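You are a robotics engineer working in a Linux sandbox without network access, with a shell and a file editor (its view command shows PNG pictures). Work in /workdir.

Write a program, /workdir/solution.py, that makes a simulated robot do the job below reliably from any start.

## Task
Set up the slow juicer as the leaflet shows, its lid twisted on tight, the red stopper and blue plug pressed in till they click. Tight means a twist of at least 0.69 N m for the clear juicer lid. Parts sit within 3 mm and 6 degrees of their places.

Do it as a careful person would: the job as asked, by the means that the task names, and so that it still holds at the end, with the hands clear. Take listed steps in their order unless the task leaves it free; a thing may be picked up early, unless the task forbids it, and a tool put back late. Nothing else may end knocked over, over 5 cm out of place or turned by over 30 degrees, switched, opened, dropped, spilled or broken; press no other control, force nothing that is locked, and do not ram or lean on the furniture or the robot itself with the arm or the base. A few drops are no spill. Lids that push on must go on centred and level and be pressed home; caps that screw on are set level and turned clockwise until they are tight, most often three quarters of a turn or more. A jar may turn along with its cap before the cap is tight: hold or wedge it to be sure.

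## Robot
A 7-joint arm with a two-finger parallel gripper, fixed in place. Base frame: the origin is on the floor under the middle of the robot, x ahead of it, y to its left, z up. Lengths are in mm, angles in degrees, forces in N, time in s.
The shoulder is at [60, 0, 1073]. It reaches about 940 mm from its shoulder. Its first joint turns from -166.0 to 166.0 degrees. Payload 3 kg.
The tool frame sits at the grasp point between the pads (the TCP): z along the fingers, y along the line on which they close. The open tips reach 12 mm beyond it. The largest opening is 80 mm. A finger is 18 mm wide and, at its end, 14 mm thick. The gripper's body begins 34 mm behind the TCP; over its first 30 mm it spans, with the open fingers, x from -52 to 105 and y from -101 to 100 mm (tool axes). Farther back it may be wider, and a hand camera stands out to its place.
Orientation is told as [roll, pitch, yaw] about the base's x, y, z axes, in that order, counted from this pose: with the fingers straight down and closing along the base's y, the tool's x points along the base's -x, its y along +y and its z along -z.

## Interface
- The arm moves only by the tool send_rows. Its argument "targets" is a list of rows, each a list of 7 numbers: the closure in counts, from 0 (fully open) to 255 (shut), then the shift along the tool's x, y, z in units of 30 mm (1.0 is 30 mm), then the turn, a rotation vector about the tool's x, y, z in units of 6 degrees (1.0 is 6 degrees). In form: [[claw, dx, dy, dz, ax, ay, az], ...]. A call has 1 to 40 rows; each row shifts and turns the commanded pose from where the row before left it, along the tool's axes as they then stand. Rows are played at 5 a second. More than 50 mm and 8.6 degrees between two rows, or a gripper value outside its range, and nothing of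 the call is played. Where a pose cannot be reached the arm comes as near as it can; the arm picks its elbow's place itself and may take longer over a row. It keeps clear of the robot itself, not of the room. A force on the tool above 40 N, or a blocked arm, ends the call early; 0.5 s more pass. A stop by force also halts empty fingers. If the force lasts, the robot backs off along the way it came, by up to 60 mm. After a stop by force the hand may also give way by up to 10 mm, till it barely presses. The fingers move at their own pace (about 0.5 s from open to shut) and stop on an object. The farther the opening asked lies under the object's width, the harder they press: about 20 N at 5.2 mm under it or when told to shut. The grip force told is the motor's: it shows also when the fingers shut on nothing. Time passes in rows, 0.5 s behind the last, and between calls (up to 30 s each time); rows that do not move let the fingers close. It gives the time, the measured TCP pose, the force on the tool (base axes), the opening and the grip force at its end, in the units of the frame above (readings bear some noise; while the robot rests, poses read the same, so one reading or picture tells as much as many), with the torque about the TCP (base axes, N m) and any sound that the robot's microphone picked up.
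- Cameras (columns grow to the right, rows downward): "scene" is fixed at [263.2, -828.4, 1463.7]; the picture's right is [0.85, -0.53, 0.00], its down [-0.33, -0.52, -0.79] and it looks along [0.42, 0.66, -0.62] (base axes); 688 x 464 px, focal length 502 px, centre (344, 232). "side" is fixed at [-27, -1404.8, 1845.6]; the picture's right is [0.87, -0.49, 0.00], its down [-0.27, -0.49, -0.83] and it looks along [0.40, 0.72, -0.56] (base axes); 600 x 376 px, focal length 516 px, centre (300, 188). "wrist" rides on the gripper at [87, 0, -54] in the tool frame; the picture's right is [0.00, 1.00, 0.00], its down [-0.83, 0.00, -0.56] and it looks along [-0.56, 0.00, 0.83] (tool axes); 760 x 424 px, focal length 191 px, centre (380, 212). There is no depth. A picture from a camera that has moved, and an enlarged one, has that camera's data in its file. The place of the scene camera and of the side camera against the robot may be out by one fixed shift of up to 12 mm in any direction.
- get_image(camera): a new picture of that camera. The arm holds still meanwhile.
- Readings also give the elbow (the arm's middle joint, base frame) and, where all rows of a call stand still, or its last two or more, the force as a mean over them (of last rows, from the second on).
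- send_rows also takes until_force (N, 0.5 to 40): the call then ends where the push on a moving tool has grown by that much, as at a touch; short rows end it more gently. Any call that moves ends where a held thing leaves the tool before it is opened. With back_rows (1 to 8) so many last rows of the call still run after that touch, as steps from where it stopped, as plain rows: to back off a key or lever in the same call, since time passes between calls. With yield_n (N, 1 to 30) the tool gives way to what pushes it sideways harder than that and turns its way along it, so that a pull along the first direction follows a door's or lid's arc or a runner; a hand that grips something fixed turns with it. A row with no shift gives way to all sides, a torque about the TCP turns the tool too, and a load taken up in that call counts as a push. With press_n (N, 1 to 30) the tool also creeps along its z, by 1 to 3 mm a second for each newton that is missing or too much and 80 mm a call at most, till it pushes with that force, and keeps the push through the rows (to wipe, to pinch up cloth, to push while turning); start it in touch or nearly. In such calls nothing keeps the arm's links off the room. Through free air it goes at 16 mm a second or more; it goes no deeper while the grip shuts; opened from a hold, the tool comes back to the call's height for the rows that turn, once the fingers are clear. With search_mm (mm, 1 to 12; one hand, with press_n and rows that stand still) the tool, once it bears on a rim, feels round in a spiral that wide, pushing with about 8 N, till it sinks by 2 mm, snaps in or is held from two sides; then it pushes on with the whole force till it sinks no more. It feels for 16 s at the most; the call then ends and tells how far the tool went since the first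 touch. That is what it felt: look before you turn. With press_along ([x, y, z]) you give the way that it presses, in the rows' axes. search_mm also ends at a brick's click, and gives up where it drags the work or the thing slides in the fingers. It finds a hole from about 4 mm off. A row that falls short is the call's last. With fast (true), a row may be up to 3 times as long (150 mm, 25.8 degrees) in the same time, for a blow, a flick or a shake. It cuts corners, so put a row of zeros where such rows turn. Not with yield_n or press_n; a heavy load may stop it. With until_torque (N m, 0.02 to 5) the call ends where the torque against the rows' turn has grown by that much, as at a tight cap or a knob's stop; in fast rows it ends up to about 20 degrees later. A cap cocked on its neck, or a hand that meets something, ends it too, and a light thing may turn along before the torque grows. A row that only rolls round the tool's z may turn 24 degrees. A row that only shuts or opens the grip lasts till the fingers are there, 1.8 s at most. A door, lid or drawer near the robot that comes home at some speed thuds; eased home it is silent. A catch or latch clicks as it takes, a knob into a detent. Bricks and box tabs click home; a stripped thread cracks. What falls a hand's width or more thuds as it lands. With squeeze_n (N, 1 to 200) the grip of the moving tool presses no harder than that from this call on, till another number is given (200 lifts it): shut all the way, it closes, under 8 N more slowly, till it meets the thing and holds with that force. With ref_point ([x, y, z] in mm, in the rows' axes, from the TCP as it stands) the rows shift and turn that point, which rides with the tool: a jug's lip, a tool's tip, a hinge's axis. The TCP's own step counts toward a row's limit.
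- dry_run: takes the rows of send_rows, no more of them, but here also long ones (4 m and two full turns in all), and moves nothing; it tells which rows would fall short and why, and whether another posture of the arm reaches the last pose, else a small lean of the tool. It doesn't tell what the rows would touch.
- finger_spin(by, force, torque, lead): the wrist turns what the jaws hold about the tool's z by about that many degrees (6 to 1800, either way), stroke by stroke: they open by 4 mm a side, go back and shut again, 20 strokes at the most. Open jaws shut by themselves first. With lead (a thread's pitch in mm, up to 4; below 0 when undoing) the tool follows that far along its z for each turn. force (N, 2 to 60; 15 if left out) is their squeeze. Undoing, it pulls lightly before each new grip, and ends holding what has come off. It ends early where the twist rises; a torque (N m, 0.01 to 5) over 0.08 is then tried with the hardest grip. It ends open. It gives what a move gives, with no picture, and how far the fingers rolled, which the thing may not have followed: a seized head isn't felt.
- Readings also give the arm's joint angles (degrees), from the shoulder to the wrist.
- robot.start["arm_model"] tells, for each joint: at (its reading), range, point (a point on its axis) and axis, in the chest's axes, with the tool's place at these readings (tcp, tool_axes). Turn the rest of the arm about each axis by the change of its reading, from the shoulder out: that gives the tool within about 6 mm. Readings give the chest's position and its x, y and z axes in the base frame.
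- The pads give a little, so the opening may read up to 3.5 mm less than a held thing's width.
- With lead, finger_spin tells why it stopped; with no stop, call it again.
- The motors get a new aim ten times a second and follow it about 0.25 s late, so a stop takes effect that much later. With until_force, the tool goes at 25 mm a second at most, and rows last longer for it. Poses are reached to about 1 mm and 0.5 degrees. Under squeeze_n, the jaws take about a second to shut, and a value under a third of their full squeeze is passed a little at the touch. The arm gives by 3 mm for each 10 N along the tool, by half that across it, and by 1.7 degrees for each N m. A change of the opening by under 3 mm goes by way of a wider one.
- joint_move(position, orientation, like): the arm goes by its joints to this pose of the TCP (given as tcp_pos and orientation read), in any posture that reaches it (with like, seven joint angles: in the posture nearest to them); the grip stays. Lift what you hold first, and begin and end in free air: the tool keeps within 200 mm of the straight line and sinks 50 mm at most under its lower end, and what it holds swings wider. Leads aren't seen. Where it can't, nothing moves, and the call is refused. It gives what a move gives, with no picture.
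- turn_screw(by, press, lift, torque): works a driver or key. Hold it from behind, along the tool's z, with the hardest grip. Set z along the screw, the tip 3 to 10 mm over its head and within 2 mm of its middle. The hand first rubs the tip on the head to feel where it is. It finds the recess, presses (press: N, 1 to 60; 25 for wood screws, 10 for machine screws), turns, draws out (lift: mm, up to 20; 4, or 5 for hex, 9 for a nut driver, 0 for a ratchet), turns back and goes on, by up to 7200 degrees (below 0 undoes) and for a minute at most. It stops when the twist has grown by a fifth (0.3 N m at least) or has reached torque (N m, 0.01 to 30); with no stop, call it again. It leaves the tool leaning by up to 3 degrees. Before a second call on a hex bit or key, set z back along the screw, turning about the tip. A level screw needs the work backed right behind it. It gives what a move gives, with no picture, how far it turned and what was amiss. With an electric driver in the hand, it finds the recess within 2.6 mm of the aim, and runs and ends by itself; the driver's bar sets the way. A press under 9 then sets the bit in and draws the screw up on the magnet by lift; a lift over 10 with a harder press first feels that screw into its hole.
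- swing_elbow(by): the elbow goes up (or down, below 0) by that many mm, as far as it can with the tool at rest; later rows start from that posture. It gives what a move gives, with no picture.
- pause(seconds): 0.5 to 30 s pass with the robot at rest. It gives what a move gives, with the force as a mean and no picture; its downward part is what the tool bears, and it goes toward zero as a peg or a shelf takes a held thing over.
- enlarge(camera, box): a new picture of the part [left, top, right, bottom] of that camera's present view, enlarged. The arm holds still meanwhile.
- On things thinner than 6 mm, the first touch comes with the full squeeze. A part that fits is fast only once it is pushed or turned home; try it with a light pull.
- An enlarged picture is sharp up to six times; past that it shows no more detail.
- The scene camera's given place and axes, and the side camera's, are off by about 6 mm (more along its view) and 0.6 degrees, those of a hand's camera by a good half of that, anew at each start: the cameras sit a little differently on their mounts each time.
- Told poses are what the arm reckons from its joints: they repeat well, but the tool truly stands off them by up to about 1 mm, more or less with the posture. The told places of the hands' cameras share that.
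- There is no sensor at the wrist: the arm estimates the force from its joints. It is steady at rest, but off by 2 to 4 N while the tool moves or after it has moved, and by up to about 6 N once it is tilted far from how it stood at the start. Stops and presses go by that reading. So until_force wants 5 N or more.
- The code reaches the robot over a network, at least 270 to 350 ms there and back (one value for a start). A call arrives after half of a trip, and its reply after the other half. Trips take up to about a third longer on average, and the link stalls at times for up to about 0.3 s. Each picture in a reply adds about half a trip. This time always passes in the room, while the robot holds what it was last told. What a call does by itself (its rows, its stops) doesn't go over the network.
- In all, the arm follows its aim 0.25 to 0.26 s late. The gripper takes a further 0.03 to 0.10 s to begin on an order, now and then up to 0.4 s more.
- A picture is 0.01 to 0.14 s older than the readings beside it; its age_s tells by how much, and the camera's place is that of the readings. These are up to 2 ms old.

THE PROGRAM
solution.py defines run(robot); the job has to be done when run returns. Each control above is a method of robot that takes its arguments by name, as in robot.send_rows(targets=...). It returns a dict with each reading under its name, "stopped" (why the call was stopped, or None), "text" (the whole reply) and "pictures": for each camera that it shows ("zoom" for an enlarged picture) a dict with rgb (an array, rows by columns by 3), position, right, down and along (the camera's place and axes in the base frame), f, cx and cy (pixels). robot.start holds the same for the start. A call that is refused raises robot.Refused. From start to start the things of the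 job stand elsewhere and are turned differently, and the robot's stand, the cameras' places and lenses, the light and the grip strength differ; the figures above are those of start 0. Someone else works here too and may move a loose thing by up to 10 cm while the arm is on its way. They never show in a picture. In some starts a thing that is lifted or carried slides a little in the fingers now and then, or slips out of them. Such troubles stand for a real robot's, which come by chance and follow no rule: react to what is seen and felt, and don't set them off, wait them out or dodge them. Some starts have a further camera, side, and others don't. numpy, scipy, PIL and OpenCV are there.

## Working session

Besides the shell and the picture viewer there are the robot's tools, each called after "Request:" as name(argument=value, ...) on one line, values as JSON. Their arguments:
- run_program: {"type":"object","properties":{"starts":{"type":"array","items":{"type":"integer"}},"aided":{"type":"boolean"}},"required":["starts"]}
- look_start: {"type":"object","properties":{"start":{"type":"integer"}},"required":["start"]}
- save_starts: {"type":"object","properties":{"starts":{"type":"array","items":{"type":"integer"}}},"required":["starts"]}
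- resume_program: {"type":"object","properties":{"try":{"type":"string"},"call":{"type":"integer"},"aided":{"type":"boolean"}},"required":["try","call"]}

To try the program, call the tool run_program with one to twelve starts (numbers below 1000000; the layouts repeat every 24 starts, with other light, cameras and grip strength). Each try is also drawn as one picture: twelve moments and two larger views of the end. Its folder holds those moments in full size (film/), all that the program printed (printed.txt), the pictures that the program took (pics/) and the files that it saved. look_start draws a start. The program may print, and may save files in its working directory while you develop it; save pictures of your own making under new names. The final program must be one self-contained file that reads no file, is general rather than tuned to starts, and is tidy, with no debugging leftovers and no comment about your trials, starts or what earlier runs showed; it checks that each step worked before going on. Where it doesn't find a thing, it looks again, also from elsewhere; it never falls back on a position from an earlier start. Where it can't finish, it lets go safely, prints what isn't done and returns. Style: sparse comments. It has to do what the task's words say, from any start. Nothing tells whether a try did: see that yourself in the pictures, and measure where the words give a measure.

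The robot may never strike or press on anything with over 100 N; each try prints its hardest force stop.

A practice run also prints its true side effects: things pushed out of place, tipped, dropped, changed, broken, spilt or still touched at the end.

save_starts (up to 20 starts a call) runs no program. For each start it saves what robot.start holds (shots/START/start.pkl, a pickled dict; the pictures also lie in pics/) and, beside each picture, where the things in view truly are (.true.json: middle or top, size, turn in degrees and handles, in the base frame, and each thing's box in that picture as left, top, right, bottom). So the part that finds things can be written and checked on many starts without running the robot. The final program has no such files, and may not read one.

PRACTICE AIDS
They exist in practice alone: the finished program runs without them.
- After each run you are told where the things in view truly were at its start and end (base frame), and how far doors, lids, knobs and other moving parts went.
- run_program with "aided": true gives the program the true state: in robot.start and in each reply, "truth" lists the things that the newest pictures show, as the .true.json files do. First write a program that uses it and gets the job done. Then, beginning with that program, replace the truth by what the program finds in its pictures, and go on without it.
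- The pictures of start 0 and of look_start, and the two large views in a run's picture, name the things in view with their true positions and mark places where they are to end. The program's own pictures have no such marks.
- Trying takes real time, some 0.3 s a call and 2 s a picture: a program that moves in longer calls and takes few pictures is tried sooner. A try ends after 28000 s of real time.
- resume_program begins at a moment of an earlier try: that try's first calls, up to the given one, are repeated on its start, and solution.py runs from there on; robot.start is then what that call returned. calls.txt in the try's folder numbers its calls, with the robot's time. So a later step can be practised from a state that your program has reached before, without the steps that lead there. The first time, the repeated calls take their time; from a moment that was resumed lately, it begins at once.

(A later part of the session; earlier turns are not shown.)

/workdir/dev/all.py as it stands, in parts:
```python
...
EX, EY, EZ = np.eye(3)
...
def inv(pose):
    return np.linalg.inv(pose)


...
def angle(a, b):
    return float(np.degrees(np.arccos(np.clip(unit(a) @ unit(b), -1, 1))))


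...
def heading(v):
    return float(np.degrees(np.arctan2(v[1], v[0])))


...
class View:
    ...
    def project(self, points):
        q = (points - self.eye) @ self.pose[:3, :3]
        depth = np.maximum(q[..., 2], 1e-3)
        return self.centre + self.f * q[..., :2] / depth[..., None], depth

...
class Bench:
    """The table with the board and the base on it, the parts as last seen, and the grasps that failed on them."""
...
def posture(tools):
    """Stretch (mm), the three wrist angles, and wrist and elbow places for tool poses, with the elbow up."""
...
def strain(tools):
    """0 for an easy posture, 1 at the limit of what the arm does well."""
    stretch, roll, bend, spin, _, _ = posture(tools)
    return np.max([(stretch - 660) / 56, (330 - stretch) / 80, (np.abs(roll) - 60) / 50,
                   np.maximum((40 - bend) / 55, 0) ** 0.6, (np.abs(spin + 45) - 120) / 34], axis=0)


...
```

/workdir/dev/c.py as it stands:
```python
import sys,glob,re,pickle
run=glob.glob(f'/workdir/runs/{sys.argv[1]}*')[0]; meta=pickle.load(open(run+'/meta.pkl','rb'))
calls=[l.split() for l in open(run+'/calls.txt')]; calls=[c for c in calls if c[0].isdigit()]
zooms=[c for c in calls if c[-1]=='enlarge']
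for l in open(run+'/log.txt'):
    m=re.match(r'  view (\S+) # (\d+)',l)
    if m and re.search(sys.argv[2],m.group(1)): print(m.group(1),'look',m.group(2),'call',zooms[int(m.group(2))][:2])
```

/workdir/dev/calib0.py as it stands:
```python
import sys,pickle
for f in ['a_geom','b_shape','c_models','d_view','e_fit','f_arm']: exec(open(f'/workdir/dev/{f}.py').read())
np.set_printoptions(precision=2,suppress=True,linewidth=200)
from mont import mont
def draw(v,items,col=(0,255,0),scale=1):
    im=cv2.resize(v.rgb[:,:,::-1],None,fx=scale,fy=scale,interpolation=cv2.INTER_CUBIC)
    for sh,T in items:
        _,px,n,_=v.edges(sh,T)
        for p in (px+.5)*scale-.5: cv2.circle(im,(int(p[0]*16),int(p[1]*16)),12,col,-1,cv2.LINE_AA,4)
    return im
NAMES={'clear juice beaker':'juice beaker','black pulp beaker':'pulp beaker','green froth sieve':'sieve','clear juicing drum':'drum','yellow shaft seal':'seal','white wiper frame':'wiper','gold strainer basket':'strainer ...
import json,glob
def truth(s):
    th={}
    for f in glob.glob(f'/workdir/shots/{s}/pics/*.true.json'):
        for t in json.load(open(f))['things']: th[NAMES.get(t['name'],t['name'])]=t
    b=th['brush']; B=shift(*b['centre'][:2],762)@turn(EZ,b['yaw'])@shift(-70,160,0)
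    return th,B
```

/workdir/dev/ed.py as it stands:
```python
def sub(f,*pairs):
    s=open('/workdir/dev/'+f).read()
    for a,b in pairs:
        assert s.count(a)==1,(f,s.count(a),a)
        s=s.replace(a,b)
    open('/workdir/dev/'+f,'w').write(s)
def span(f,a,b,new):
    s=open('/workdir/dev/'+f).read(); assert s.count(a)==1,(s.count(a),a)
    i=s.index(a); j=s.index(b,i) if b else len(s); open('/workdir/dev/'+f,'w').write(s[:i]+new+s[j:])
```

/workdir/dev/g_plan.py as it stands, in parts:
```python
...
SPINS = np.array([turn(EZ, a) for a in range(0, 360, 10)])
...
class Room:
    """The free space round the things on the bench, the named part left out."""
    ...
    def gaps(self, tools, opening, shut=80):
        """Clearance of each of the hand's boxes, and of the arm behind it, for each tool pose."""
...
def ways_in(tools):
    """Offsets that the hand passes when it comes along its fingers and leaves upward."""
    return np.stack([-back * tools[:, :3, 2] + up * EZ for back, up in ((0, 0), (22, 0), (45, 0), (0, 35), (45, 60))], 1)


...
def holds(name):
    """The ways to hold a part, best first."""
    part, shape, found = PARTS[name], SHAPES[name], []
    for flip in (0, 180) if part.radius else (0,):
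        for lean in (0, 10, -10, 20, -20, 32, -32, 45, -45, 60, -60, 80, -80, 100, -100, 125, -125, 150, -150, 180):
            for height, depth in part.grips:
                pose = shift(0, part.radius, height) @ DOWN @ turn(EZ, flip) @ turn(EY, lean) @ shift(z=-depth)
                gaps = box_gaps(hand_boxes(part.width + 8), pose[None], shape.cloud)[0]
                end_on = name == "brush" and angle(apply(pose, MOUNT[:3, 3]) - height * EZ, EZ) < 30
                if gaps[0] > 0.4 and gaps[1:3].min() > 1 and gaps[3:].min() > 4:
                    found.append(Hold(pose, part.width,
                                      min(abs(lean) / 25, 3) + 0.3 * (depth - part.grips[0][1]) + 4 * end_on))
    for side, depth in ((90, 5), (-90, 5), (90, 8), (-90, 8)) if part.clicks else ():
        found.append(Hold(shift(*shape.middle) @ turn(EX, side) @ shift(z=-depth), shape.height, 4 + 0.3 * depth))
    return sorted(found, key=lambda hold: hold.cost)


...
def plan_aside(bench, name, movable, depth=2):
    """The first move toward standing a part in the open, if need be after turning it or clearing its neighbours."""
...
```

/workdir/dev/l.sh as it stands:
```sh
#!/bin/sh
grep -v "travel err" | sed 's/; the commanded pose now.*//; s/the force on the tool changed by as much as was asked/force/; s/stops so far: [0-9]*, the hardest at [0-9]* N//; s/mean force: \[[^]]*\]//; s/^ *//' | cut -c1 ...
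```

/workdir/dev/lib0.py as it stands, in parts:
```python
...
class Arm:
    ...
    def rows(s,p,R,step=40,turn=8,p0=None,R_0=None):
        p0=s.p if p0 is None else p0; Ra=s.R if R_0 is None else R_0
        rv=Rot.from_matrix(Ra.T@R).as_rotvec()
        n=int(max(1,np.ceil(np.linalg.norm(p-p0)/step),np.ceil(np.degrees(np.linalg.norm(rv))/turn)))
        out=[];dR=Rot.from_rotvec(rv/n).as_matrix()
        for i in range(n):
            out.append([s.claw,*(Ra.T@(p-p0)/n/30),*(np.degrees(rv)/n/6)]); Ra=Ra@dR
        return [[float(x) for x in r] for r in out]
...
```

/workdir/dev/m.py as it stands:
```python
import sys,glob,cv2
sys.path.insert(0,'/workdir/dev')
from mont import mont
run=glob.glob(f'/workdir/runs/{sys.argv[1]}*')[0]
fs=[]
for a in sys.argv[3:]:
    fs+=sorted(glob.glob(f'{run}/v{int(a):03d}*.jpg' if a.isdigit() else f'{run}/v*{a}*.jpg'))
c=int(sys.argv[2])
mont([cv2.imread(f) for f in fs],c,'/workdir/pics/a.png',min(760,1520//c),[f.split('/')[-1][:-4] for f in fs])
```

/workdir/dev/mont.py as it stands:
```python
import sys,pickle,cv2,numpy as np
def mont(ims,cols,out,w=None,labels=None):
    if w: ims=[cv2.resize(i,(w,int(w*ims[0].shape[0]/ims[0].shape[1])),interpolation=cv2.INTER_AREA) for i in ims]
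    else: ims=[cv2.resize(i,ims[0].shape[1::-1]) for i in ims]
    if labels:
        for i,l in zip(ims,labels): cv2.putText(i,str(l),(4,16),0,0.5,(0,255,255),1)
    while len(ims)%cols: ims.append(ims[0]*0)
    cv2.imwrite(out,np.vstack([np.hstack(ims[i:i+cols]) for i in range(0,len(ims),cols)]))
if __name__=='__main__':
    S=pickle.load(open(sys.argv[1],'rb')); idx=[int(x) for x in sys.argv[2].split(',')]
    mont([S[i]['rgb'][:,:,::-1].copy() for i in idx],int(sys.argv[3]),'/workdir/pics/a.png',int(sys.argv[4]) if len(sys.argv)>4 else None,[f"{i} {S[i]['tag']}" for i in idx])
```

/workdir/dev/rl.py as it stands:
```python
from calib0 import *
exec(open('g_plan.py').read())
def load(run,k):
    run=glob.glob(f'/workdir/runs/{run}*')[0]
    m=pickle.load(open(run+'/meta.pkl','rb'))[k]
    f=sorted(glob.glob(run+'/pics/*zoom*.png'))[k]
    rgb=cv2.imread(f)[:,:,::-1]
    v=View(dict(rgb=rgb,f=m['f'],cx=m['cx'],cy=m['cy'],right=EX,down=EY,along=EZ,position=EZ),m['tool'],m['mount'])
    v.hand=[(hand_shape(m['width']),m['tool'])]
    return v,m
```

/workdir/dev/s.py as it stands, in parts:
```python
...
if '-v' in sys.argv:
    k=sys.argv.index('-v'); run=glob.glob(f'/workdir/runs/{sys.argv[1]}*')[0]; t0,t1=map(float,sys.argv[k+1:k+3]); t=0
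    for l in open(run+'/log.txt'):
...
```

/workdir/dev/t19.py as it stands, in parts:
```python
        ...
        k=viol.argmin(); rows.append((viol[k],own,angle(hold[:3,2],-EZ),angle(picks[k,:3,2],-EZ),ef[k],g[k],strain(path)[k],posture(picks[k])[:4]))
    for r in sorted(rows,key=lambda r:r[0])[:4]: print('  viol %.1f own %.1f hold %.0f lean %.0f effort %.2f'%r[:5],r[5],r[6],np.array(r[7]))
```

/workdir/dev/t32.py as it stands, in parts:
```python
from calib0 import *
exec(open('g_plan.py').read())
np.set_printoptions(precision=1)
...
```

Request:
run_program(starts=[14,16,17,18,19,4])

```text
start 14: the program ran to its end; ended at 672 s after 307 calls; force stops 0; side effects: none; picture: runs/025_start14/film.png
truly, at the start (base frame, mm): clear juice beaker middle [366.0, 506.0, 791.0], turned 4.0 degrees; black pulp beaker middle [669.0, 91.0, 791.0], turned -88.0 degrees; green froth sieve middle [593.0, 2.0, 776.0], turned 138.0 degrees; clear juicing drum middle [517.0, 597.0, 786.0], turned -139.0 degrees; yellow shaft seal middle [487.0, 107.0, 768.0], turned -43.0 degrees; white wiper frame middle [210.0, 544.0, 794.0], turned 82.0 degrees; gold strainer basket middle [315.0, 397.0, 800.0], turned -45.0 degrees; brown auger middle [704.0, -69.0, 805.0], turned 38.0 degrees; red hopper middle [859.0, 0.0, 778.0], turned 121.0 degrees; black pusher middle [759.0, -151.0, 789.0], turned 67.0 degrees; orange cleaning brush middle [515.0, 175.0, 818.0], turned -45.0 degrees; clear juicer lid middle [761.0, 198.0, 810.0], turned -45.0 degrees; red spout stopper middle [453.0, 139.0, 774.0], turned 68.0 degrees; blue pulp plug middle [401.0, 322.0, 774.0], turned -103.0 degrees
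truly, at the end (base frame, mm): clear juice beaker middle [507.0, 410.0, 799.0], turned 103.0 degrees; black pulp beaker middle [650.0, 266.0, 799.0], turned -88.0 degrees; green froth sieve middle [507.0, 410.0, 824.0], turned 169.0 degrees; clear juicing drum middle [577.0, 339.0, 870.0], turned -48.0 degrees; yellow shaft seal middle [578.0, 338.0, 854.0], turned -74.0 degrees; white wiper frame middle [578.0, 339.0, 880.0], turned -47.0 degrees; gold strainer basket middle [578.0, 338.0, 886.0], turned 141.0 degrees; brown auger middle [578.0, 338.0, 903.0], turned 80.0 degrees; red hopper middle [578.0, 339.0, 991.0], turned -86.0 degrees; black pusher middle [578.0, 339.0, 989.0], turned 6.0 degrees; orange cleaning brush middle [589.0, 251.0, 826.0], turned -55.0 degrees; clear juicer lid middle [578.0, 339.0, 936.0], turned 133.0 degrees; red spout stopper middle [519.0, 404.0, 888.0], turned -152.0 degrees; blue pulp plug middle [636.0, 275.0, 888.0], turned 24.0 degrees; juicer motor base middle [579.0, 338.0, 820.0], turned -45.0 degrees; beige prep board middle [536.0, 296.0, 767.0], turned -45.0 degrees
The juicer is set up.

start 16: the program ran to its end; ended at 727 s after 319 calls; force stops 0; side effects: none; picture: runs/025_start16/film.png
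truly, at the start (base frame, mm): clear juice beaker middle [471.0, 625.0, 786.0], turned -150.0 degrees; black pulp beaker middle [532.0, 200.0, 791.0], turned -45.0 degrees; green froth sieve middle [441.0, 250.0, 776.0], turned 120.0 degrees; clear juicing drum middle [287.0, 818.0, 787.0], turned 138.0 degrees; yellow shaft seal middle [71.0, 543.0, 768.0], turned 95.0 degrees; white wiper frame middle [141.0, 738.0, 794.0], turned -123.0 degrees; gold strainer basket middle [171.0, 499.0, 800.0], turned -132.0 degrees; brown auger middle [286.0, 435.0, 805.0], turned -80.0 degrees; red hopper middle [645.0, 238.0, 783.0], turned -33.0 degrees; black pusher middle [593.0, 114.0, 801.0], turned 6.0 degrees; orange cleaning brush middle [338.0, 352.0, 818.0], turned -45.0 degrees; clear juicer lid middle [584.0, 375.0, 810.0], turned -45.0 degrees; red spout stopper middle [256.0, 321.0, 762.0], turned -162.0 degrees; blue pulp plug middle [304.0, 660.0, 774.0], turned -81.0 degrees; juicer motor base middle [402.0, 515.0, 820.0], turned -45.0 degrees; beige prep board middle [359.0, 472.0, 767.0], turned -45.0 degrees
truly, at the end (base frame, mm): clear juice beaker middle [330.0, 587.0, 799.0], turned 90.0 degrees; black pulp beaker middle [474.0, 443.0, 799.0], turned -105.0 degrees; green froth sieve middle [329.0, 588.0, 824.0], turned -110.0 degrees; clear juicing drum middle [401.0, 516.0, 870.0], turned -45.0 degrees; yellow shaft seal middle [402.0, 515.0, 854.0], turned -90.0 degrees; white wiper frame middle [401.0, 515.0, 880.0], turned -44.0 degrees; gold strainer basket middle [402.0, 514.0, 886.0], turned 48.0 degrees; brown auger middle [402.0, 515.0, 903.0], turned 24.0 degrees; red hopper middle [402.0, 515.0, 991.0], turned -122.0 degrees;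 black pusher middle [401.0, 514.0, 989.0], turned 26.0 degrees; orange cleaning brush middle [412.0, 428.0, 826.0], turned -84.0 degrees; clear juicer lid middle [401.0, 515.0, 936.0], turned -135.0 degrees; red spout stopper middle [339.0, 577.0, 888.0], turned -43.0 degrees; blue pulp plug middle [462.0, 454.0, 888.0], turned 178.0 degrees; juicer motor base middle [402.0, 515.0, 820.0], turned -45.0 degrees; beige prep board middle [359.0, 472.0, 767.0], turned -45.0 degrees
The juicer is set up.

start 17: the program ran to its end; ended at 915 s after 347 calls; force stops 0; side effects: none; picture: runs/025_start17/film.png
truly, at the start (base frame, mm): clear juice beaker middle [370.0, 371.0, 791.0], turned 172.0 degrees; black pulp beaker middle [709.0, 94.0, 791.0], turned -45.0 degrees; green froth sieve middle [606.0, 117.0, 776.0], turned -118.0 degrees; clear juicing drum middle [373.0, 707.0, 790.0], turned 145.0 degrees; yellow shaft seal middle [528.0, 630.0, 763.0], turned 12.0 degrees; white wiper frame middle [207.0, 582.0, 794.0], turned -159.0 degrees; gold strainer basket middle [271.0, 442.0, 800.0], turned 30.0 degrees; brown auger middle [568.0, 207.0, 805.0], turned -45.0 degrees; red hopper middle [914.0, 122.0, 778.0], turned 76.0 degrees; black pusher middle [759.0, -39.0, 789.0], turned -45.0 degrees; orange cleaning brush middle [515.0, 246.0, 818.0], turned -45.0 degrees; clear juicer lid middle [761.0, 269.0, 810.0], turned -45.0 degrees; red spout stopper middle [548.0, 284.0, 774.0], turned -127.0 degrees; blue pulp plug middle [366.0, 552.0, 774.0], turned -29.0 degrees
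truly, at the end (base frame, mm): clear juice beaker middle [507.0, 481.0, 799.0], turned -47.0 degrees; black pulp beaker middle [651.0, 336.0, 799.0], turned 108.0 degrees; green froth sieve middle [507.0, 481.0, 824.0], turned 21.0 degrees; clear juicing drum middle [578.0, 409.0, 870.0], turned -46.0 degrees; yellow shaft seal middle [579.0, 408.0, 854.0], turned 165.0 degrees; white wiper frame middle [579.0, 408.0, 880.0], turned 137.0 degrees; gold strainer basket middle [580.0, 408.0, 886.0], turned -145.0 degrees; brown auger middle [579.0, 409.0, 903.0], turned 23.0 degrees; red hopper middle [579.0, 407.0, 991.0], turned 52.0 degrees; black pusher middle [578.0, 408.0, 989.0], turned -4.0 degrees; orange cleaning brush middle [589.0, 322.0, 826.0], turned -65.0 degrees; clear juicer lid middle [578.0, 409.0, 936.0], turned 84.0 degrees; red spout stopper middle [518.0, 472.0, 888.0], turned -79.0 degrees; blue pulp plug middle [638.0, 347.0, 888.0], turned -111.0 degrees; juicer motor base middle [579.0, 409.0, 820.0], turned -45.0 degrees; beige prep board middle [536.0, 366.0, 767.0], turned -45.0 degrees
The juicer is set up.

start 18: the program ran to its end; ended at 379 s after 182 calls; force stops 0; side effects: none; picture: runs/025_start18/film.png
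truly, at the start (base frame, mm): clear juice beaker middle [361.0, 374.0, 791.0], turned 12.0 degrees; black pulp beaker middle [752.0, 194.0, 791.0], turned -46.0 degrees; green froth sieve middle [661.0, 83.0, 776.0], turned 5.0 degrees; clear juicing drum middle [440.0, 708.0, 790.0], turned -23.0 degrees; yellow shaft seal middle [481.0, 257.0, 768.0], turned -110.0 degrees; white wiper frame middle [219.0, 542.0, 794.0], turned 53.0 degrees; gold strainer basket middle [395.0, 525.0, 800.0], turned -116.0 degrees; brown auger middle [590.0, 165.0, 805.0], turned 88.0 degrees; red hopper middle [913.0, 136.0, 781.0], turned -97.0 degrees; black pusher middle [796.0, -47.0, 774.0], turned 41.0 degrees; orange cleaning brush middle [550.0, 281.0, 818.0], turned -45.0 degrees; clear juicer lid middle [796.0, 304.0, 810.0], turned -45.0 degrees; red spout stopper middle [434.0, 317.0, 774.0], turned -19.0 degrees; blue pulp plug middle [643.0, 606.0, 762.0], turned -52.0 degrees
truly, at the end (base frame, mm): clear juice beaker middle [542.0, 516.0, 799.0], turned 122.0 degrees; black pulp beaker middle [685.0, 372.0, 799.0], turned -36.0 degrees; green froth sieve middle [543.0, 517.0, 824.0], turned -145.0 degrees; clear juicing drum middle [613.0, 445.0, 870.0], turned -46.0 degrees; yellow shaft seal middle [481.0, 257.0, 768.0], turned -110.0 degrees; white wiper frame middle [219.0, 542.0, 794.0], turned 53.0 degrees; gold strainer basket middle [395.0, 525.0, 800.0], turned -116.0 degrees; brown auger middle [590.0, 165.0, 805.0], turned 88.0 degrees; red hopper middle [913.0, 136.0, 781.0], turned -97.0 degrees; black pusher middle [796.0, -47.0, 774.0], turned 41.0 degrees; orange cleaning brush middle [550.0, 281.0, 818.0], turned -45.0 degrees; clear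 juicer lid middle [796.0, 304.0, 810.0], turned -45.0 degrees; red spout stopper middle [552.0, 508.0, 888.0], turned 121.0 degrees; blue pulp plug middle [643.0, 606.0, 762.0], turned -52.0 degrees; juicer motor base middle [614.0, 444.0, 820.0], turned -45.0 degrees; beige prep board middle [571.0, 402.0, 767.0], turned -45.0 degrees
Stopped, as the hand cannot get at the plug. Not done: plug, seal, wiper, strainer, auger, lid, hopper, pusher, brush.

start 19: the program ran to its end; ended at 697 s after 324 calls; force stops 0; side effects: none; picture: runs/025_start19/film.png
truly, at the start (base frame, mm): clear juice beaker middle [75.0, 478.0, 791.0], turned -22.0 degrees; black pulp beaker middle [602.0, 110.0, 779.0], turned -161.0 degrees; green froth sieve middle [402.0, 286.0, 776.0], turned -30.0 degrees; clear juicing drum middle [12.0, 795.0, 790.0], turned -32.0 degrees; yellow shaft seal middle [208.0, 300.0, 763.0], turned -62.0 degrees; white wiper frame middle [-116.0, 677.0, 790.0], turned 38.0 degrees; gold strainer basket middle [110.0, 622.0, 800.0], turned -133.0 degrees; brown auger middle [382.0, 148.0, 805.0], turned -117.0 degrees; red hopper middle [658.0, 255.0, 783.0], turned -98.0 degrees; black pusher middle [483.0, 213.0, 801.0], turned -1.0 degrees; orange cleaning brush middle [267.0, 352.0, 818.0], turned -45.0 degrees; clear juicer lid middle [513.0, 375.0, 810.0], turned -45.0 degrees; red spout stopper middle [383.0, 617.0, 774.0], turned 135.0 degrees; blue pulp plug middle [267.0, 286.0, 774.0], turned -99.0 degrees
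truly, at the end (base frame, mm): clear juice beaker middle [259.0, 587.0, 799.0], turned 0.0 degrees; black pulp beaker middle [403.0, 443.0, 799.0], turned 179.0 degrees; green froth sieve middle [259.0, 587.0, 824.0], turned 20.0 degrees; clear juicing drum middle [330.0, 516.0, 870.0], turned -46.0 degrees; yellow shaft seal middle [331.0, 515.0, 854.0], turned -108.0 degrees; white wiper frame middle [331.0, 516.0, 880.0], turned -144.0 degrees; gold strainer basket middle [331.0, 516.0, 886.0], turned -83.0 degrees; brown auger middle [331.0, 515.0, 903.0], turned -103.0 degrees; red hopper middle [331.0, 515.0, 991.0], turned -159.0 degrees; black pusher middle [331.0, 515.0, 989.0], turned 58.0 degrees; orange cleaning brush middle [341.0, 428.0, 826.0], turned -85.0 degrees; clear juicer lid middle [331.0, 515.0, 936.0], turned -95.0 degrees; red spout stopper middle [269.0, 578.0, 888.0], turned 36.0 degrees; blue pulp plug middle [391.0, 454.0, 889.0], turned -98.0 degrees; juicer motor base middle [331.0, 515.0, 820.0], turned -45.0 degrees; beige prep board middle [289.0, 472.0, 767.0], turned -45.0 degrees
The juicer is set up.

start 4: the program ran to its end; ended at 736 s after 341 calls; force stops 0; side effects: none; picture: runs/025_start4/film.png
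truly, at the start (base frame, mm): clear juice beaker middle [211.0, 356.0, 786.0], turned 54.0 degrees; black pulp beaker middle [779.0, -69.0, 779.0], turned -151.0 degrees; green froth sieve middle [535.0, 70.0, 776.0], turned 100.0 degrees; clear juicing drum middle [316.0, 689.0, 790.0], turned -98.0 degrees; yellow shaft seal middle [396.0, 354.0, 768.0], turned -21.0 degrees; white wiper frame middle [131.0, 538.0, 794.0], turned 114.0 degrees; gold strainer basket middle [296.0, 452.0, 800.0], turned 48.0 degrees; brown auger middle [543.0, 191.0, 805.0], turned 30.0 degrees; red hopper middle [851.0, 96.0, 783.0], turned 105.0 degrees; black pusher middle [704.0, 55.0, 801.0], turned -166.0 degrees; orange cleaning brush middle [479.0, 211.0, 818.0], turned -45.0 degrees; clear juicer lid middle [725.0, 233.0, 810.0], turned -45.0 degrees; red spout stopper middle [293.0, 349.0, 774.0], turned 76.0 degrees; blue pulp plug middle [472.0, 125.0, 774.0], turned 90.0 degrees; juicer motor base middle [543.0, 373.0, 820.0], turned -45.0 degrees; beige prep board middle [501.0, 331.0, 767.0], turned -45.0 degrees
truly, at the end (base frame, mm): clear juice beaker middle [472.0, 446.0, 799.0], turned 54.0 degrees; black pulp beaker middle [615.0, 302.0, 799.0], turned 169.0 degrees; green froth sieve middle [472.0, 446.0, 824.0], turned 40.0 degrees; clear juicing drum middle [542.0, 375.0, 870.0], turned -47.0 degrees; yellow shaft seal middle [543.0, 373.0, 854.0], turned -44.0 degrees; white wiper frame middle [544.0, 374.0, 880.0], turned -46.0 degrees; gold strainer basket middle [544.0, 374.0, 886.0], turned -131.0 degrees; brown auger middle [543.0, 373.0, 903.0], turned -41.0 degrees; red hopper middle [543.0, 375.0, 991.0], turned 35.0 degrees; black pusher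 middle [543.0, 374.0, 989.0], turned -175.0 degrees; orange cleaning brush middle [553.0, 287.0, 826.0], turned -95.0 degrees; clear juicer lid middle [543.0, 374.0, 936.0], turned 173.0 degrees; red spout stopper middle [483.0, 438.0, 888.0], turned -136.0 degrees; blue pulp plug middle [602.0, 311.0, 888.0], turned 174.0 degrees; juicer motor base middle [543.0, 373.0, 820.0], turned -45.0 degrees; beige prep board middle [501.0, 331.0, 767.0], turned -45.0 degrees
The juicer is set up.
```

```bash
cd /workdir && python3 dev/s.py 025
```

```text
025_start14 grip 41.8 juice pulp  sieve drum stopp [click 17 snap 0.1] plug [click 17 2.3] [click 24 snap -0.3] seal [seated again seal [1.5 1.4] [ 0.3 -0.3 4.3] t12.1 y0.5] wiper strai [down (0, 0) [ 0.4 -1. 3.1] t0.2 y-0.0] auger [down (0, 0) [ 0.2 -0.1 14.7] t0.1 y-0.1] [wiggle 36 -0.08] lid [twist 0.95 True 93.9 0.12] hoppe pushe brush [tip False 0.5 [-0. 0. -0.2] t0.0 y-0.0] [beside 0.0] [seated again brush [1.7 1.5] [ 0.7 -0.1 -0.2] t0.2 y0.0] | The juicer is set up.
025_start16 grip 34.8 juice pulp  sieve drum stopp [click 17 snap 0.2] plug [click 17 snap 0.1] seal [seated again seal [1.4 1.3] [-0.6 -0.3 3.8] t12.6 y-0.7] wiper [locate strainer [None, 0.14, 0.19] [-143.5 -193.7 8. ] t12.3 y134.4] [locate strainer [None, 0.78] [-152.7 -174.7 -0.1] t0.1 y0.0] strai auger [down (0, 0) [ 0.5 -0.4 14.6] t0.2 y-0.1] [wiggle 36 -0.31] lid [twist 0.95 True 105.8 -0.08] hoppe pushe brush [tip False 0.5 [-0. -0. -0.7] t0.0 y-0.0] [beside 0.0] [seated again brush [1.7 1.5] [ 0.5 0.2 -0.3] t0.3 y-0.0] | The juicer is set up.
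025_start17 grip 24.8 juice pulp  [TROUBLE the pulp beaker is not where it was t 148.5] [locate pulp beaker [None, 0.79] [ 382.2 -191. -0.1] t0.0 y-0.0] pulp  sieve drum *auger stopp [click 17 snap -0.1] plug [click 17 snap 0.2] *seal seal wiper strai auger [down (0, 0) [ 0.8 0. 14.8] t0.4 y-0.1] [wiggle 36 -0.15] lid [twist 0.95 False 199.0 0.7] [twist 0.85 True 172.8 -0.1] hoppe pushe brush [tip False 0.49 [ 0. -0. -0.5] t0.0 y0.0] [beside 0.0] [seated again brush [1.7 1.6] [ 0.6 -0.1 -0.2] t0.9 y0.0] | The juicer is set up.
025_start18 grip 44.7 juice pulp  sieve drum stopp [click 17 snap 0.2] *None [TROUBLE the hand cannot get at the plug t 257.8] [locate plug [None, 0.41, 0.58] [-94.2 120.8 3.4] t91.5 y-111.9] *None [TROUBLE the hand cannot get at the plug t 268.4] [locate plug [None, 0.41, 0.62] [-94.5 125.7 -3.3] t90.2 y-86.4] *None [TROUBLE the hand cannot get at the plug t 279.4] [locate plug [None, 0.42, 0.62] [-94. 122. 1.9] t91.6 y-88.4] *None [TROUBLE the hand cannot get at the plug t 290.0] [locate plug [None, 0.42, 0.61] [-95.1 120. 4.7] t92.3 y-97.3] *None [TROUBLE the hand cannot get at the plug t 300.4] [locate plug [None, 0.42, 0.59] [-94.5 120.5 3.8] t92.1 y-98.1] *None [TROUBLE the hand cannot get at the plug t 310.7] [locate plug [None, 0.42, 0.63] [-94.7 124.2 -1. ] t91.5 y-98.5] *None [TROUBLE the hand cannot get at the plug t 321.8] [locate plug [None, 0.47, 0.61] [-95. 119.9 2.8] t91.5 y-98.0] *None [TROUBLE the hand cannot get at the plug t 333.9] [locate plug [None, 0.4, 0.6] [-95.3 121.7 2.6] t92.2 y-108.8] *None [TROUBLE the hand cannot get at the plug t 345.9] [locate plug [None, 0.41, 0.6] [-95.1 120.1 4.4] t92.1 y-97.7] *None [TROUBLE the hand cannot get at the plug t 357.4] [locate plug [None, 0.39, 0.59] [-95.2 121.7 2.4] t91.6 y-98.3]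 *None [TROUBLE the hand cannot get at the plug t 368.8] [locate plug [None, 0.48] [-92.1 135.7 -9.2] t12.1 y-0.3] *None [TROUBLE the hand cannot get at the plug t 378.7] | Stopped, as the hand cannot get at the plug. Not done: plug, seal, wiper, strainer, auger, lid, hopper, pusher, brush.
025_start19 grip 43.7 juice [locate hopper [0.39] [414.8 49.1 0.1] t0.4 y0.0] pulp  sieve [down (0, 0) [-0.6 0.5 3.6] t0.3 y-0.0] [locate strainer [0.58] [-231.1 -82.4 0.1] t0.1 y-0.0] drum stopp [click 17 snap -0.4] plug [click 17 snap 0.2] *seal [locate hopper [0.42] [415. 49.3 0.1] t0.5 y0.0] seal wiper strai auger lid [twist 0.95 True 100.7 -0.13] [locate hopper [0.4] [415.6 49.1 0.1] t0.5 y0.0] hoppe pushe brush [tip False 0.49 [ 0. -0. -1.] t0.0 y0.0] [beside 0.0] [seated again brush [1.4 1.4] [0.5 0.2 0.2] t0.9 y0.0] | The juicer is set up.
025_start4 grip 27.6 *juice [TROUBLE the juice beaker is not where it was t 76.0] [locate juice beaker [None, 0.13, 0.27] [ 440.7 -336. 23.9] t90.3 y-59.0] [locate juice beaker [None, 0.14, 0.29] [ 394.3 -293.2 26.5] t83.6 y84.8] [locate juice beaker [None, 0.39] [-223.3 -235.1 -1.5] t24.2 y-90.0] juice [locate hopper [0.32] [414. 22. -4.4] t1.2 y-0.0] pulp  sieve [down (0, 0) [-0.1 -0.7 3.1] t0.2 y0.0] drum stopp [click 17 snap -0.0] plug [click 17 1.6] [click 24 snap -0.3] seal wiper [TROUBLE the wiper is not where it was t 423.2] [locate wiper [None, 0.59] [-354.4 -92. 0. ] t0.2 y154.9] wiper strai auger lid [twist 0.95 True 112.0 0.06] [locate hopper [0.38] [414.9 24.3 -4.3] t1.2 y-0.0] hoppe pushe brush [tip False 0.49 [-0. -0. -1.2] t0.0 y-0.0] [beside 0.0] [seated again brush [1.4 1.3] [ 0.1 -0.8 0.1] t0.7 y0.0] | The juicer is set up.
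```

```bash
cd /workdir/dev && python3 t19.py 18:plug; cat > t29.py <<'E'
from rl import *
ims=[]
M=pickle.load(open('/workdir/runs/025_start18/meta.pkl','rb'))
print([(k,round(m['t'])) for k,m in enumerate(M) if 250<m['t']<285])
for k in [k for k,m in enumerate(M) if 250<m['t']<285][:4]:
    v,m=load('025_start18',k)
    p=v.project(np.array([643,606,762.]))[0]; x,y=int(p[0]),int(p[1]); print(k,p,v.f, 'plug' in m['parts'] and (inv(m['base'])@m['parts']['plug'])[:3,2:].T, (inv(m['base'])@m['leaflet'])[:3,3], heading((inv(m['base'])@m['leaflet'])[:3,0]))
    im=v.rgb[:,:,::-1]; im=cv2.copyMakeBorder(im,200,200,200,200,0)
    ims.append(cv2.resize(im[y+200-60:y+200+60,x+200-80:x+200+80],(640,480),interpolation=cv2.INTER_CUBIC))
ims[0]=cv2.resize(load('025_start18',k)[0].rgb[:,:,::-1].copy(),(640,480))
mont(ims,2,'/workdir/pics/a.png',560)
E
python3 t29.py
```

```text
== 18:plug [643.0, 606.0, 762.0] tilt 90 B [-80.2 136.4  -0. ] axis [-1.  -0.1  0. ] reach 842.0 leaf [180.1 224.9] 5
  near []
  viol 12.8 own 6.4 hold 90 lean 2 effort 1.64 [ 7.7 14.6 26.  26.  26.  26.  26.  26.  11.4] [1.6 1.6 1.5 1.6 1.5] [ 751.8    0.2   68.4 -184.1]
  viol 13.0 own 5.5 hold 90 lean 2 effort 1.65 [ 4.7 11.8 25.6 26.  26.  26.  26.  26.   9. ] [1.6 1.6 1.5 1.6 1.5] [ 752.3    0.2   68.2 -184.1]
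  viol 13.3 own 3.8 hold 60 lean 32 effort 1.21 [-4.   1.6 11.7  0.   0.  26.  22.2 26.  15.2] [1.2 1.1 1.  1.1 0.9] [728.  -35.   62.  -69.2]
  viol 14.7 own 3.0 hold 60 lean 32 effort 1.23 [-3.6 -0.5  9.6  0.   0.  26.  20.  26.  13.1] [1.2 1.1 1.  1.1 0.9] [728.8 -35.1  61.8 -69.2]
[(34, 255), (35, 258), (36, 262), (37, 265), (38, 268), (39, 273), (40, 276), (41, 279), (42, 284)]
34 [494.44 382.8 ] 319.6 [[  0.12   0.99   0.01]
 [-95.39 124.78  -0.89]] [186.47 207.33 -12.  ] 5.490426332302725
35 [381.77 366.83] 303.2 [[  0.12   0.99   0.01]
 [-95.39 124.78  -0.89]] [186.47 207.33 -12.  ] 5.490426332302725
36 [327.75 366.8 ] 303.2 False [186.47 207.33 -12.  ] 5.490426332302725
37 [435.87 366.17] 303.2 False [186.47 207.33 -12.  ] 5.490426332302725
```

View /workdir/pics/a.png

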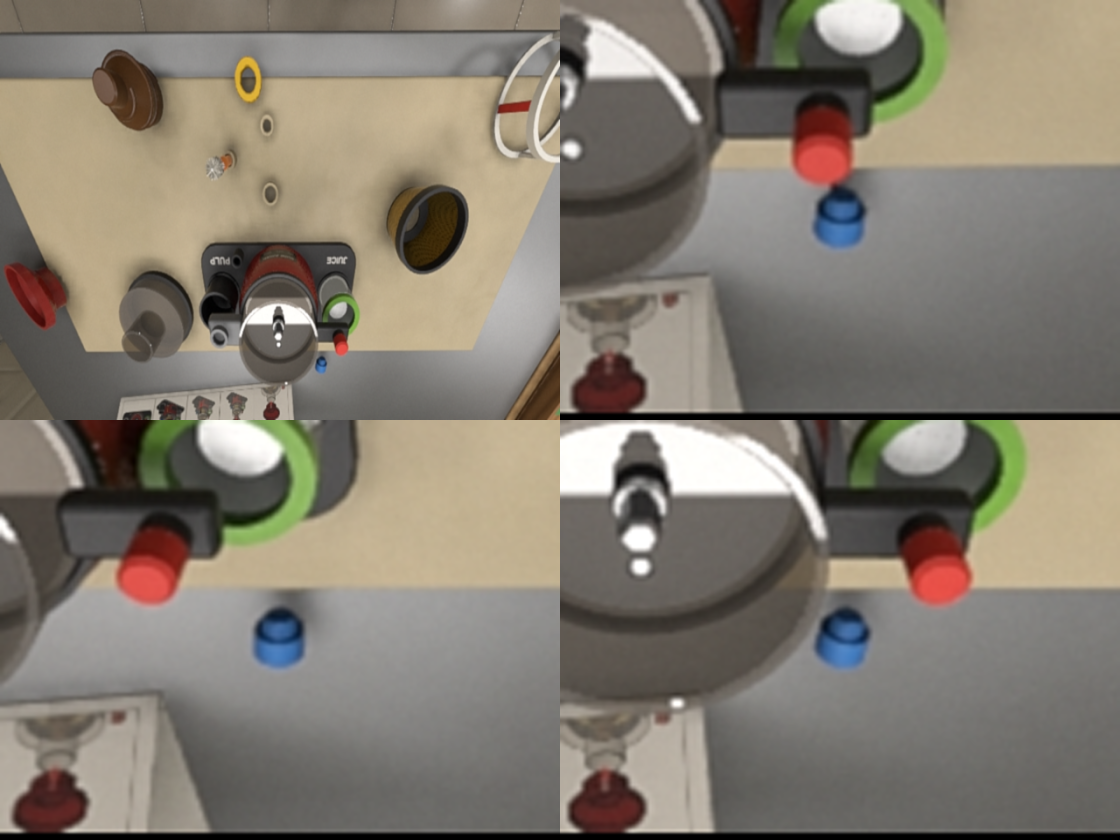

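```bash
cd /workdir/dev && grep -E "^locate" ../runs/025_start18/log.txt | head -14 | cut -c1-110; cat > t33.py <<'E'
from rl import *
import time
np.set_printoptions(precision=1)
M=pickle.load(open(glob.glob(f'/workdir/runs/{sys.argv[1]}*')[0]+'/meta.pkl','rb')); m=M[int(sys.argv[2])]; name=sys.argv[3]
bench=Bench(m['base'],m['leaflet'],m['parts']); B=m['base']
if len(sys.argv)>4: bench.parts[name]=M[int(sys.argv[4])]['parts'][name]
P=bench.parts[name]; q=inv(B)@P; print('B',q[:3,3],'axis',q[:3,2],m['loose'][:2])
room=Room(bench,name); rows=[]
for H in holds(name):
    own,hold=H.cost,H.pose
    picks=P@SPINS@hold; offs=ways_in(picks); path=np.repeat(picks[:,None],5,1); path[...,:3,3]+=offs
    ef=strain(path).max(1); g=room.gaps(path.reshape(-1,4,4),H.width+8,H.width).reshape(36,5,-1).min(1)
    viol=np.maximum(np.array([0.6, 1, 1, 1, 1, 1.5, 1.5, 3, 5])-g,0).sum(1)+20*np.maximum(ef-1,0)+100*(picks[:,2,2]>-0.1)
    k=viol.argmin(); rows.append((viol[k],own,angle(hold[:3,2],-EZ),angle(picks[k,:3,2],-EZ),ef[k],g[k],strain(path)[k],posture(picks[k])[:4],(inv(B)@picks[k])[:3,2]))
for r in sorted(rows,key=lambda r:r[0])[:6]: print('  viol %.1f own %.1f hold %.0f lean %.0f effort %.2f'%r[:5],r[5],r[6],np.array(r[7]),r[8])
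t=time.time(); mv=plan_aside(bench,name,m['loose']); print(mv.cost,mv.name,time.time()-t)
E
python3 t33.py 025_start18 10 plug; python3 t33.py 025_start18 10 plug 35
```

```text
locate brush [0.43] d=[  70.6 -160.3    0. ] tilt=0.0 yaw=-0.0
locate hopper [None, 0.5] d=[422.6  -5.3  -2. ] tilt=24.4 yaw=0.0
locate sieve [None, 0.77] d=[ 289.  -222.    -0.1] tilt=0.1 yaw=-0.0
locate strainer [None, 0.55] d=[-212.2  -97.9    0. ] tilt=0.0 yaw=-0.0
locate auger [None, 0.47] d=[ 180.3 -213.2   -0. ] tilt=0.3 yaw=-90.0
locate seal [None, 0.59] d=[  38.  -226.2    0. ] tilt=0.1 yaw=-90.4
locate plug [None, 0.29, 0.53] d=[-95.4 124.8  -0.9] tilt=89.3 yaw=80.4
locate stopper [None, 0.56] d=[ -37.2 -217.5   -0. ] tilt=0.2 yaw=-0.0
locate wiper [None, 0.62] d=[-348.2 -210.8    0.2] tilt=0.1 yaw=98.4
locate lid [None, 0.38] d=[228.8  30.4  -0. ] tilt=0.1 yaw=0.0
locate drum [None, 0.42] d=[-308.9   64.3    0. ] tilt=0.1 yaw=21.5
locate pulp beaker [None, 0.59] d=[274.7 -78.5  -0. ] tilt=0.1 yaw=-0.0
locate pusher [None, 0.18, 0.59] d=[ 439.2 -217.     3.9] tilt=81.1 yaw=-0.1
locate juice beaker [None, 0.49] d=[-129.5 -227.9    0.1] tilt=0.4 yaw=-90.0
B [-95.4 124.8  -0.9] axis [0.1 1.  0. ] ['juice beaker', 'pulp beaker']
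  viol 4.4 own 4.3 hold 100 lean 15 effort 1.22 [ 2.1 15.5 19.6 19.5 16.6 14.6 23.1 26.  33.5] [1.2 1.1 1.  1.1 0.9] [ 728.2   10.2   57.1 -177.5] [-0.1  0.2 -1. ]
  viol 4.4 own 4.3 hold 100 lean 15 effort 1.22 [ 2.1 15.5 19.6 19.5 16.6  8.4 17.6 26.  33.5] [1.2 1.1 1.  1.1 0.9] [728.2  10.2  57.1   2.5] [-0.1  0.2 -1. ]
  viol 5.6 own 3.6 hold 100 lean 15 effort 1.23 [-0.3 16.  17.1 17.1 16.6  6.1 17.6 26.  31.7] [1.2 1.1 1.  1.1 0.9] [729.1  10.2  56.9   2.5] [-0.1  0.2 -1. ]
  viol 5.6 own 3.6 hold 100 lean 15 effort 1.23 [-0.3 16.  17.1 17.1 16.6 14.9 22.2 26.  31.7] [1.2 1.1 1.  1.1 0.9] [ 729.1   10.2   56.9 -177.5] [-0.1  0.2 -1. ]
  viol 6.1 own 3.0 hold 100 lean 11 effort 1.31 [ 2.8 16.4 22.8 23.9 19.9 26.  26.  26.  39.1] [1.3 1.2 1.1 1.2 1. ] [ 733.1   -1.9   58.  -170.9] [ 0.   0.2 -1. ]
  viol 6.1 own 3.0 hold 100 lean 11 effort 1.31 [ 2.8 16.4 22.8 23.9 19.9  7.1 26.  26.  39.1] [1.3 1.2 1.1 1.2 1. ] [733.1  -1.9  58.    9.1] [ 0.   0.2 -1. ]
inf None 1.1602556705474854
B [-95.4 124.8  -0.9] axis [0.1 1.  0. ] ['juice beaker', 'pulp beaker']
  viol 4.4 own 4.3 hold 100 lean 15 effort 1.22 [ 2.1 15.5 19.6 19.5 16.6 14.6 23.1 26.  33.5] [1.2 1.1 1.  1.1 0.9] [ 728.2   10.2   57.1 -177.5] [-0.1  0.2 -1. ]
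  viol 4.4 own 4.3 hold 100 lean 15 effort 1.22 [ 2.1 15.5 19.6 19.5 16.6  8.4 17.6 26.  33.5] [1.2 1.1 1.  1.1 0.9] [728.2  10.2  57.1   2.5] [-0.1  0.2 -1. ]
  viol 5.6 own 3.6 hold 100 lean 15 effort 1.23 [-0.3 16.  17.1 17.1 16.6  6.1 17.6 26.  31.7] [1.2 1.1 1.  1.1 0.9] [729.1  10.2  56.9   2.5] [-0.1  0.2 -1. ]
  viol 5.6 own 3.6 hold 100 lean 15 effort 1.23 [-0.3 16.  17.1 17.1 16.6 14.9 22.2 26.  31.7] [1.2 1.1 1.  1.1 0.9] [ 729.1   10.2   56.9 -177.5] [-0.1  0.2 -1. ]
  viol 6.1 own 3.0 hold 100 lean 11 effort 1.31 [ 2.8 16.4 22.8 23.9 19.9 26.  26.  26.  39.1] [1.3 1.2 1.1 1.2 1. ] [ 733.1   -1.9   58.  -170.9] [ 0.   0.2 -1. ]
  viol 6.1 own 3.0 hold 100 lean 11 effort 1.31 [ 2.8 16.4 22.8 23.9 19.9  7.1 26.  26.  39.1] [1.3 1.2 1.1 1.2 1. ] [733.1  -1.9  58.    9.1] [ 0.   0.2 -1. ]
inf None 1.1828420162200928
```

```bash
cd /workdir/dev && cp g_plan.py g_plan.bak && python3 - <<'E'
from ed import *
sub('g_plan.py',("for lean in (0, 10, -10, 20, -20, 32, -32, 45, -45, 60, -60, 80, -80, 100, -100, 125, -125, 150, -150, 180):","for lean in range(-176,181,4):"))
E
python3 t33.py 025_start18 10 plug; python3 t33.py 025_start18 35 plug | head -3; cp g_plan.bak g_plan.py
```

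```text
B [-95.4 124.8  -0.9] axis [0.1 1.  0. ] ['juice beaker', 'pulp beaker']
  viol 0.0 own 3.0 hold 108 lean 19 effort 0.92 [ 1.8 15.2 20.4 13.9  5.7 26.  26.  26.  20.8] [0.9 0.7 0.5 0.8 0.4] [ 711.8   -4.1   40.7 -169. ] [ 0.   0.3 -0.9]
  viol 0.0 own 3.6 hold 108 lean 19 effort 0.91 [ 3.7 14.5 22.3 13.9  5.7 26.  26.  26.  22.1] [0.9 0.7 0.5 0.8 0.4] [ 710.8   -4.2   40.3 -168.9] [ 0.   0.3 -0.9]
  viol 0.0 own 3.6 hold 108 lean 19 effort 0.96 [ 3.7 17.5 22.3 16.7  8.4 26.  26.  26.  23.1] [1.  0.8 0.6 0.9 0.5] [ 713.7   -4.    41.9 -169.1] [ 0.   0.3 -0.9]
  viol 0.0 own 3.6 hold 112 lean 23 effort 0.79 [ 3.3 16.9 20.9  9.2  1.2 26.  26.  21.5 13.1] [0.8 0.6 0.4 0.7 0.3] [ 704.5   -5.9   32.9 -167.4] [ 0.   0.4 -0.9]
  viol 0.0 own 4.3 hold 108 lean 21 effort 0.98 [ 0.9 16.8 18.1 11.5  6.3 26.  26.  26.  35.8] [1.  0.8 0.6 0.9 0.5] [ 714.9  -17.8   45.8 -161. ] [ 0.2  0.3 -0.9]
  viol 0.2 own 4.3 hold 112 lean 25 effort 0.81 [ 0.4 16.  16.3  9.5  4.8 26.  26.  26.  26.3] [0.8 0.6 0.4 0.7 0.3] [ 705.6  -21.8   37.  -157.2] [ 0.2  0.4 -0.9]
24.855599953391668 plug 6.372787714004517
B [-95.4 124.8  -0.9] axis [0.1 1.  0. ] ['plug', 'seal']
  viol 12.1 own 4.3 hold 96 lean 12 effort 1.61 [ 2.6 19.8 23.8 21.5 26.  26.  26.  26.   9.5] [1.6 1.5 1.5 1.5 1.4] [ 750.   -12.2   65.4 -165.6] [ 0.2  0.1 -1. ]
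  viol 12.8 own 3.6 hold 96 lean 12 effort 1.62 [ 0.2 17.6 23.4 19.1 26.  26.  26.  26.   6.6] [1.6 1.5 1.5 1.5 1.4] [ 750.6  -12.2   65.2 -165.6] [ 0.2  0.1 -1. ]
```

```bash
cd /workdir && python3 dev/c.py 023_start8 lid; grep -B8 -A3 "twist" runs/025_start17/log.txt | dev/l.sh 170; grep -B5 -A1 "twist" runs/023_start8/log.txt | dev/l.sh 170; python3 dev/m.py 023_start8 2 lid
```

```text
v058_lid look 87 call ['294', '660.5']
v059_lid look 88 call ['296', '663.8']
v060_lid_hover look 89 call ['302', '674.7']
v061_lid_seated look 90 call ['308', '688.6']
v062_lid_seated look 91 call ['316', '707.4']
seated lid 1.28 [0.9] d=[ 0.1  0.4 -0.8] tilt=0.1 yaw=-0.0
view v056_lid_seated # 78
. 738.6 p [578.3, 407.3, 1013.9] F [1.1, 2.2, -1.6] T [-0.06, 0.07, 0.09] w 65.8 0.0 | 
. 741.5 p [578.2, 407.5, 967.7] F [2.6, 2.4, -1.3] T [-0.11, 0.31, 0.1] w 65.8 0.0 | 
. 743.3 p [578.1, 407.5, 967.9] F [1.6, 1.9, -2.0] T [-0.05, 0.17, 0.02] w 47.8 23.6 | 
. 744.4 p [578.1, 407.5, 967.9] F [1.1, 1.6, 2.3] T [-0.06, 0.19, 0.02] w 47.8 23.7 | 
. 756.9 p [577.4, 408.7, 964.3] F [-4.3, 6.0, 3.5] T [-0.25, 0.01, 0.72] w 46.7 21.4 | 
twist 0.95 False 199.0 0.7 
. 758.6 p [577.3, 408.6, 964.2] F [1.4, 3.7, -0.9] T [-0.29, 0.06, 0.01] w 65.8 0.1 | 
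. 760.3 p [578.5, 406.9, 1006.7] F [0.3, 2.3, -3.5] T [-0.07, 0.07, -0.03] w 65.8 0.0 | 
. 766.6 p [578.0, 407.8, 1014.4] F [1.9, 3.0, -0.8] T [-0.28, 0.16, -0.12] w 65.8 0.1 | 
. 769.5 p [578.1, 407.8, 967.4] F [0.6, 3.8, -1.2] T [-0.29, 0.16, 0.02] w 65.8 0.1 | 
. 771.3 p [577.9, 407.7, 967.9] F [1.7, 6.1, -1.1] T [-0.21, 0.3, 0.17] w 47.8 23.7 | 
. 772.4 p [577.7, 408.3, 967.7] F [-1.6, 4.7, 0.5] T [-0.38, -0.06, 0.05] w 47.8 24.3 | 
. 786.1 p [576.6, 406.8, 964.5] F [0.4, 4.9, -2.9] T [-0.19, 0.11, -0.05] w 47.5 23.5 | stopped in row 36: the torque grew by the amount asked; the commanded pose is now 
twist 0.85 True 172.8 -0.1 
. 787.4 p [576.7, 408.0, 964.5] F [0.9, 2.9, -3.0] T [-0.12, 0.14, 0.01] w 66.5 0.0 | 
. 789.1 p [576.9, 407.8, 1009.6] F [0.7, 3.7, -3.6] T [-0.33, 0.07, 0.11] w 66.5 0.0 | 
seated lid 1.3 [0.9] d=[ 0.1 -0.  -0.2] tilt=0.2 yaw=-0.0
. 693.7 p [613.4, 372.8, 967.5] F [-0.1, 0.6, 0.8] T [-0.03, 0.15, 0.07] w 65.7 0.0 | 
. 695.5 p [613.1, 373.2, 967.7] F [-0.5, 0.6, 0.5] T [-0.01, 0.07, 0.07] w 46.7 20.6 | 
. 696.5 p [613.1, 373.2, 967.7] F [-0.5, 0.5, 2.7] T [-0.03, 0.09, 0.05] w 46.7 20.2 | 
. 704.1 p [612.6, 371.8, 964.8] F [-1.3, 0.8, 0.8] T [-0.16, -0.09, 0.21] w 47.5 21.6 | stopped in row 28: the torque grew by the amount asked; the commanded pose is now 
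twist 0.95 True 131.2 0.16 
. 705.4 p [612.6, 371.9, 964.8] F [-1.0, 0.7, -0.2] T [-0.11, -0.14, 0.17] w 66.5 0.1 | 
```

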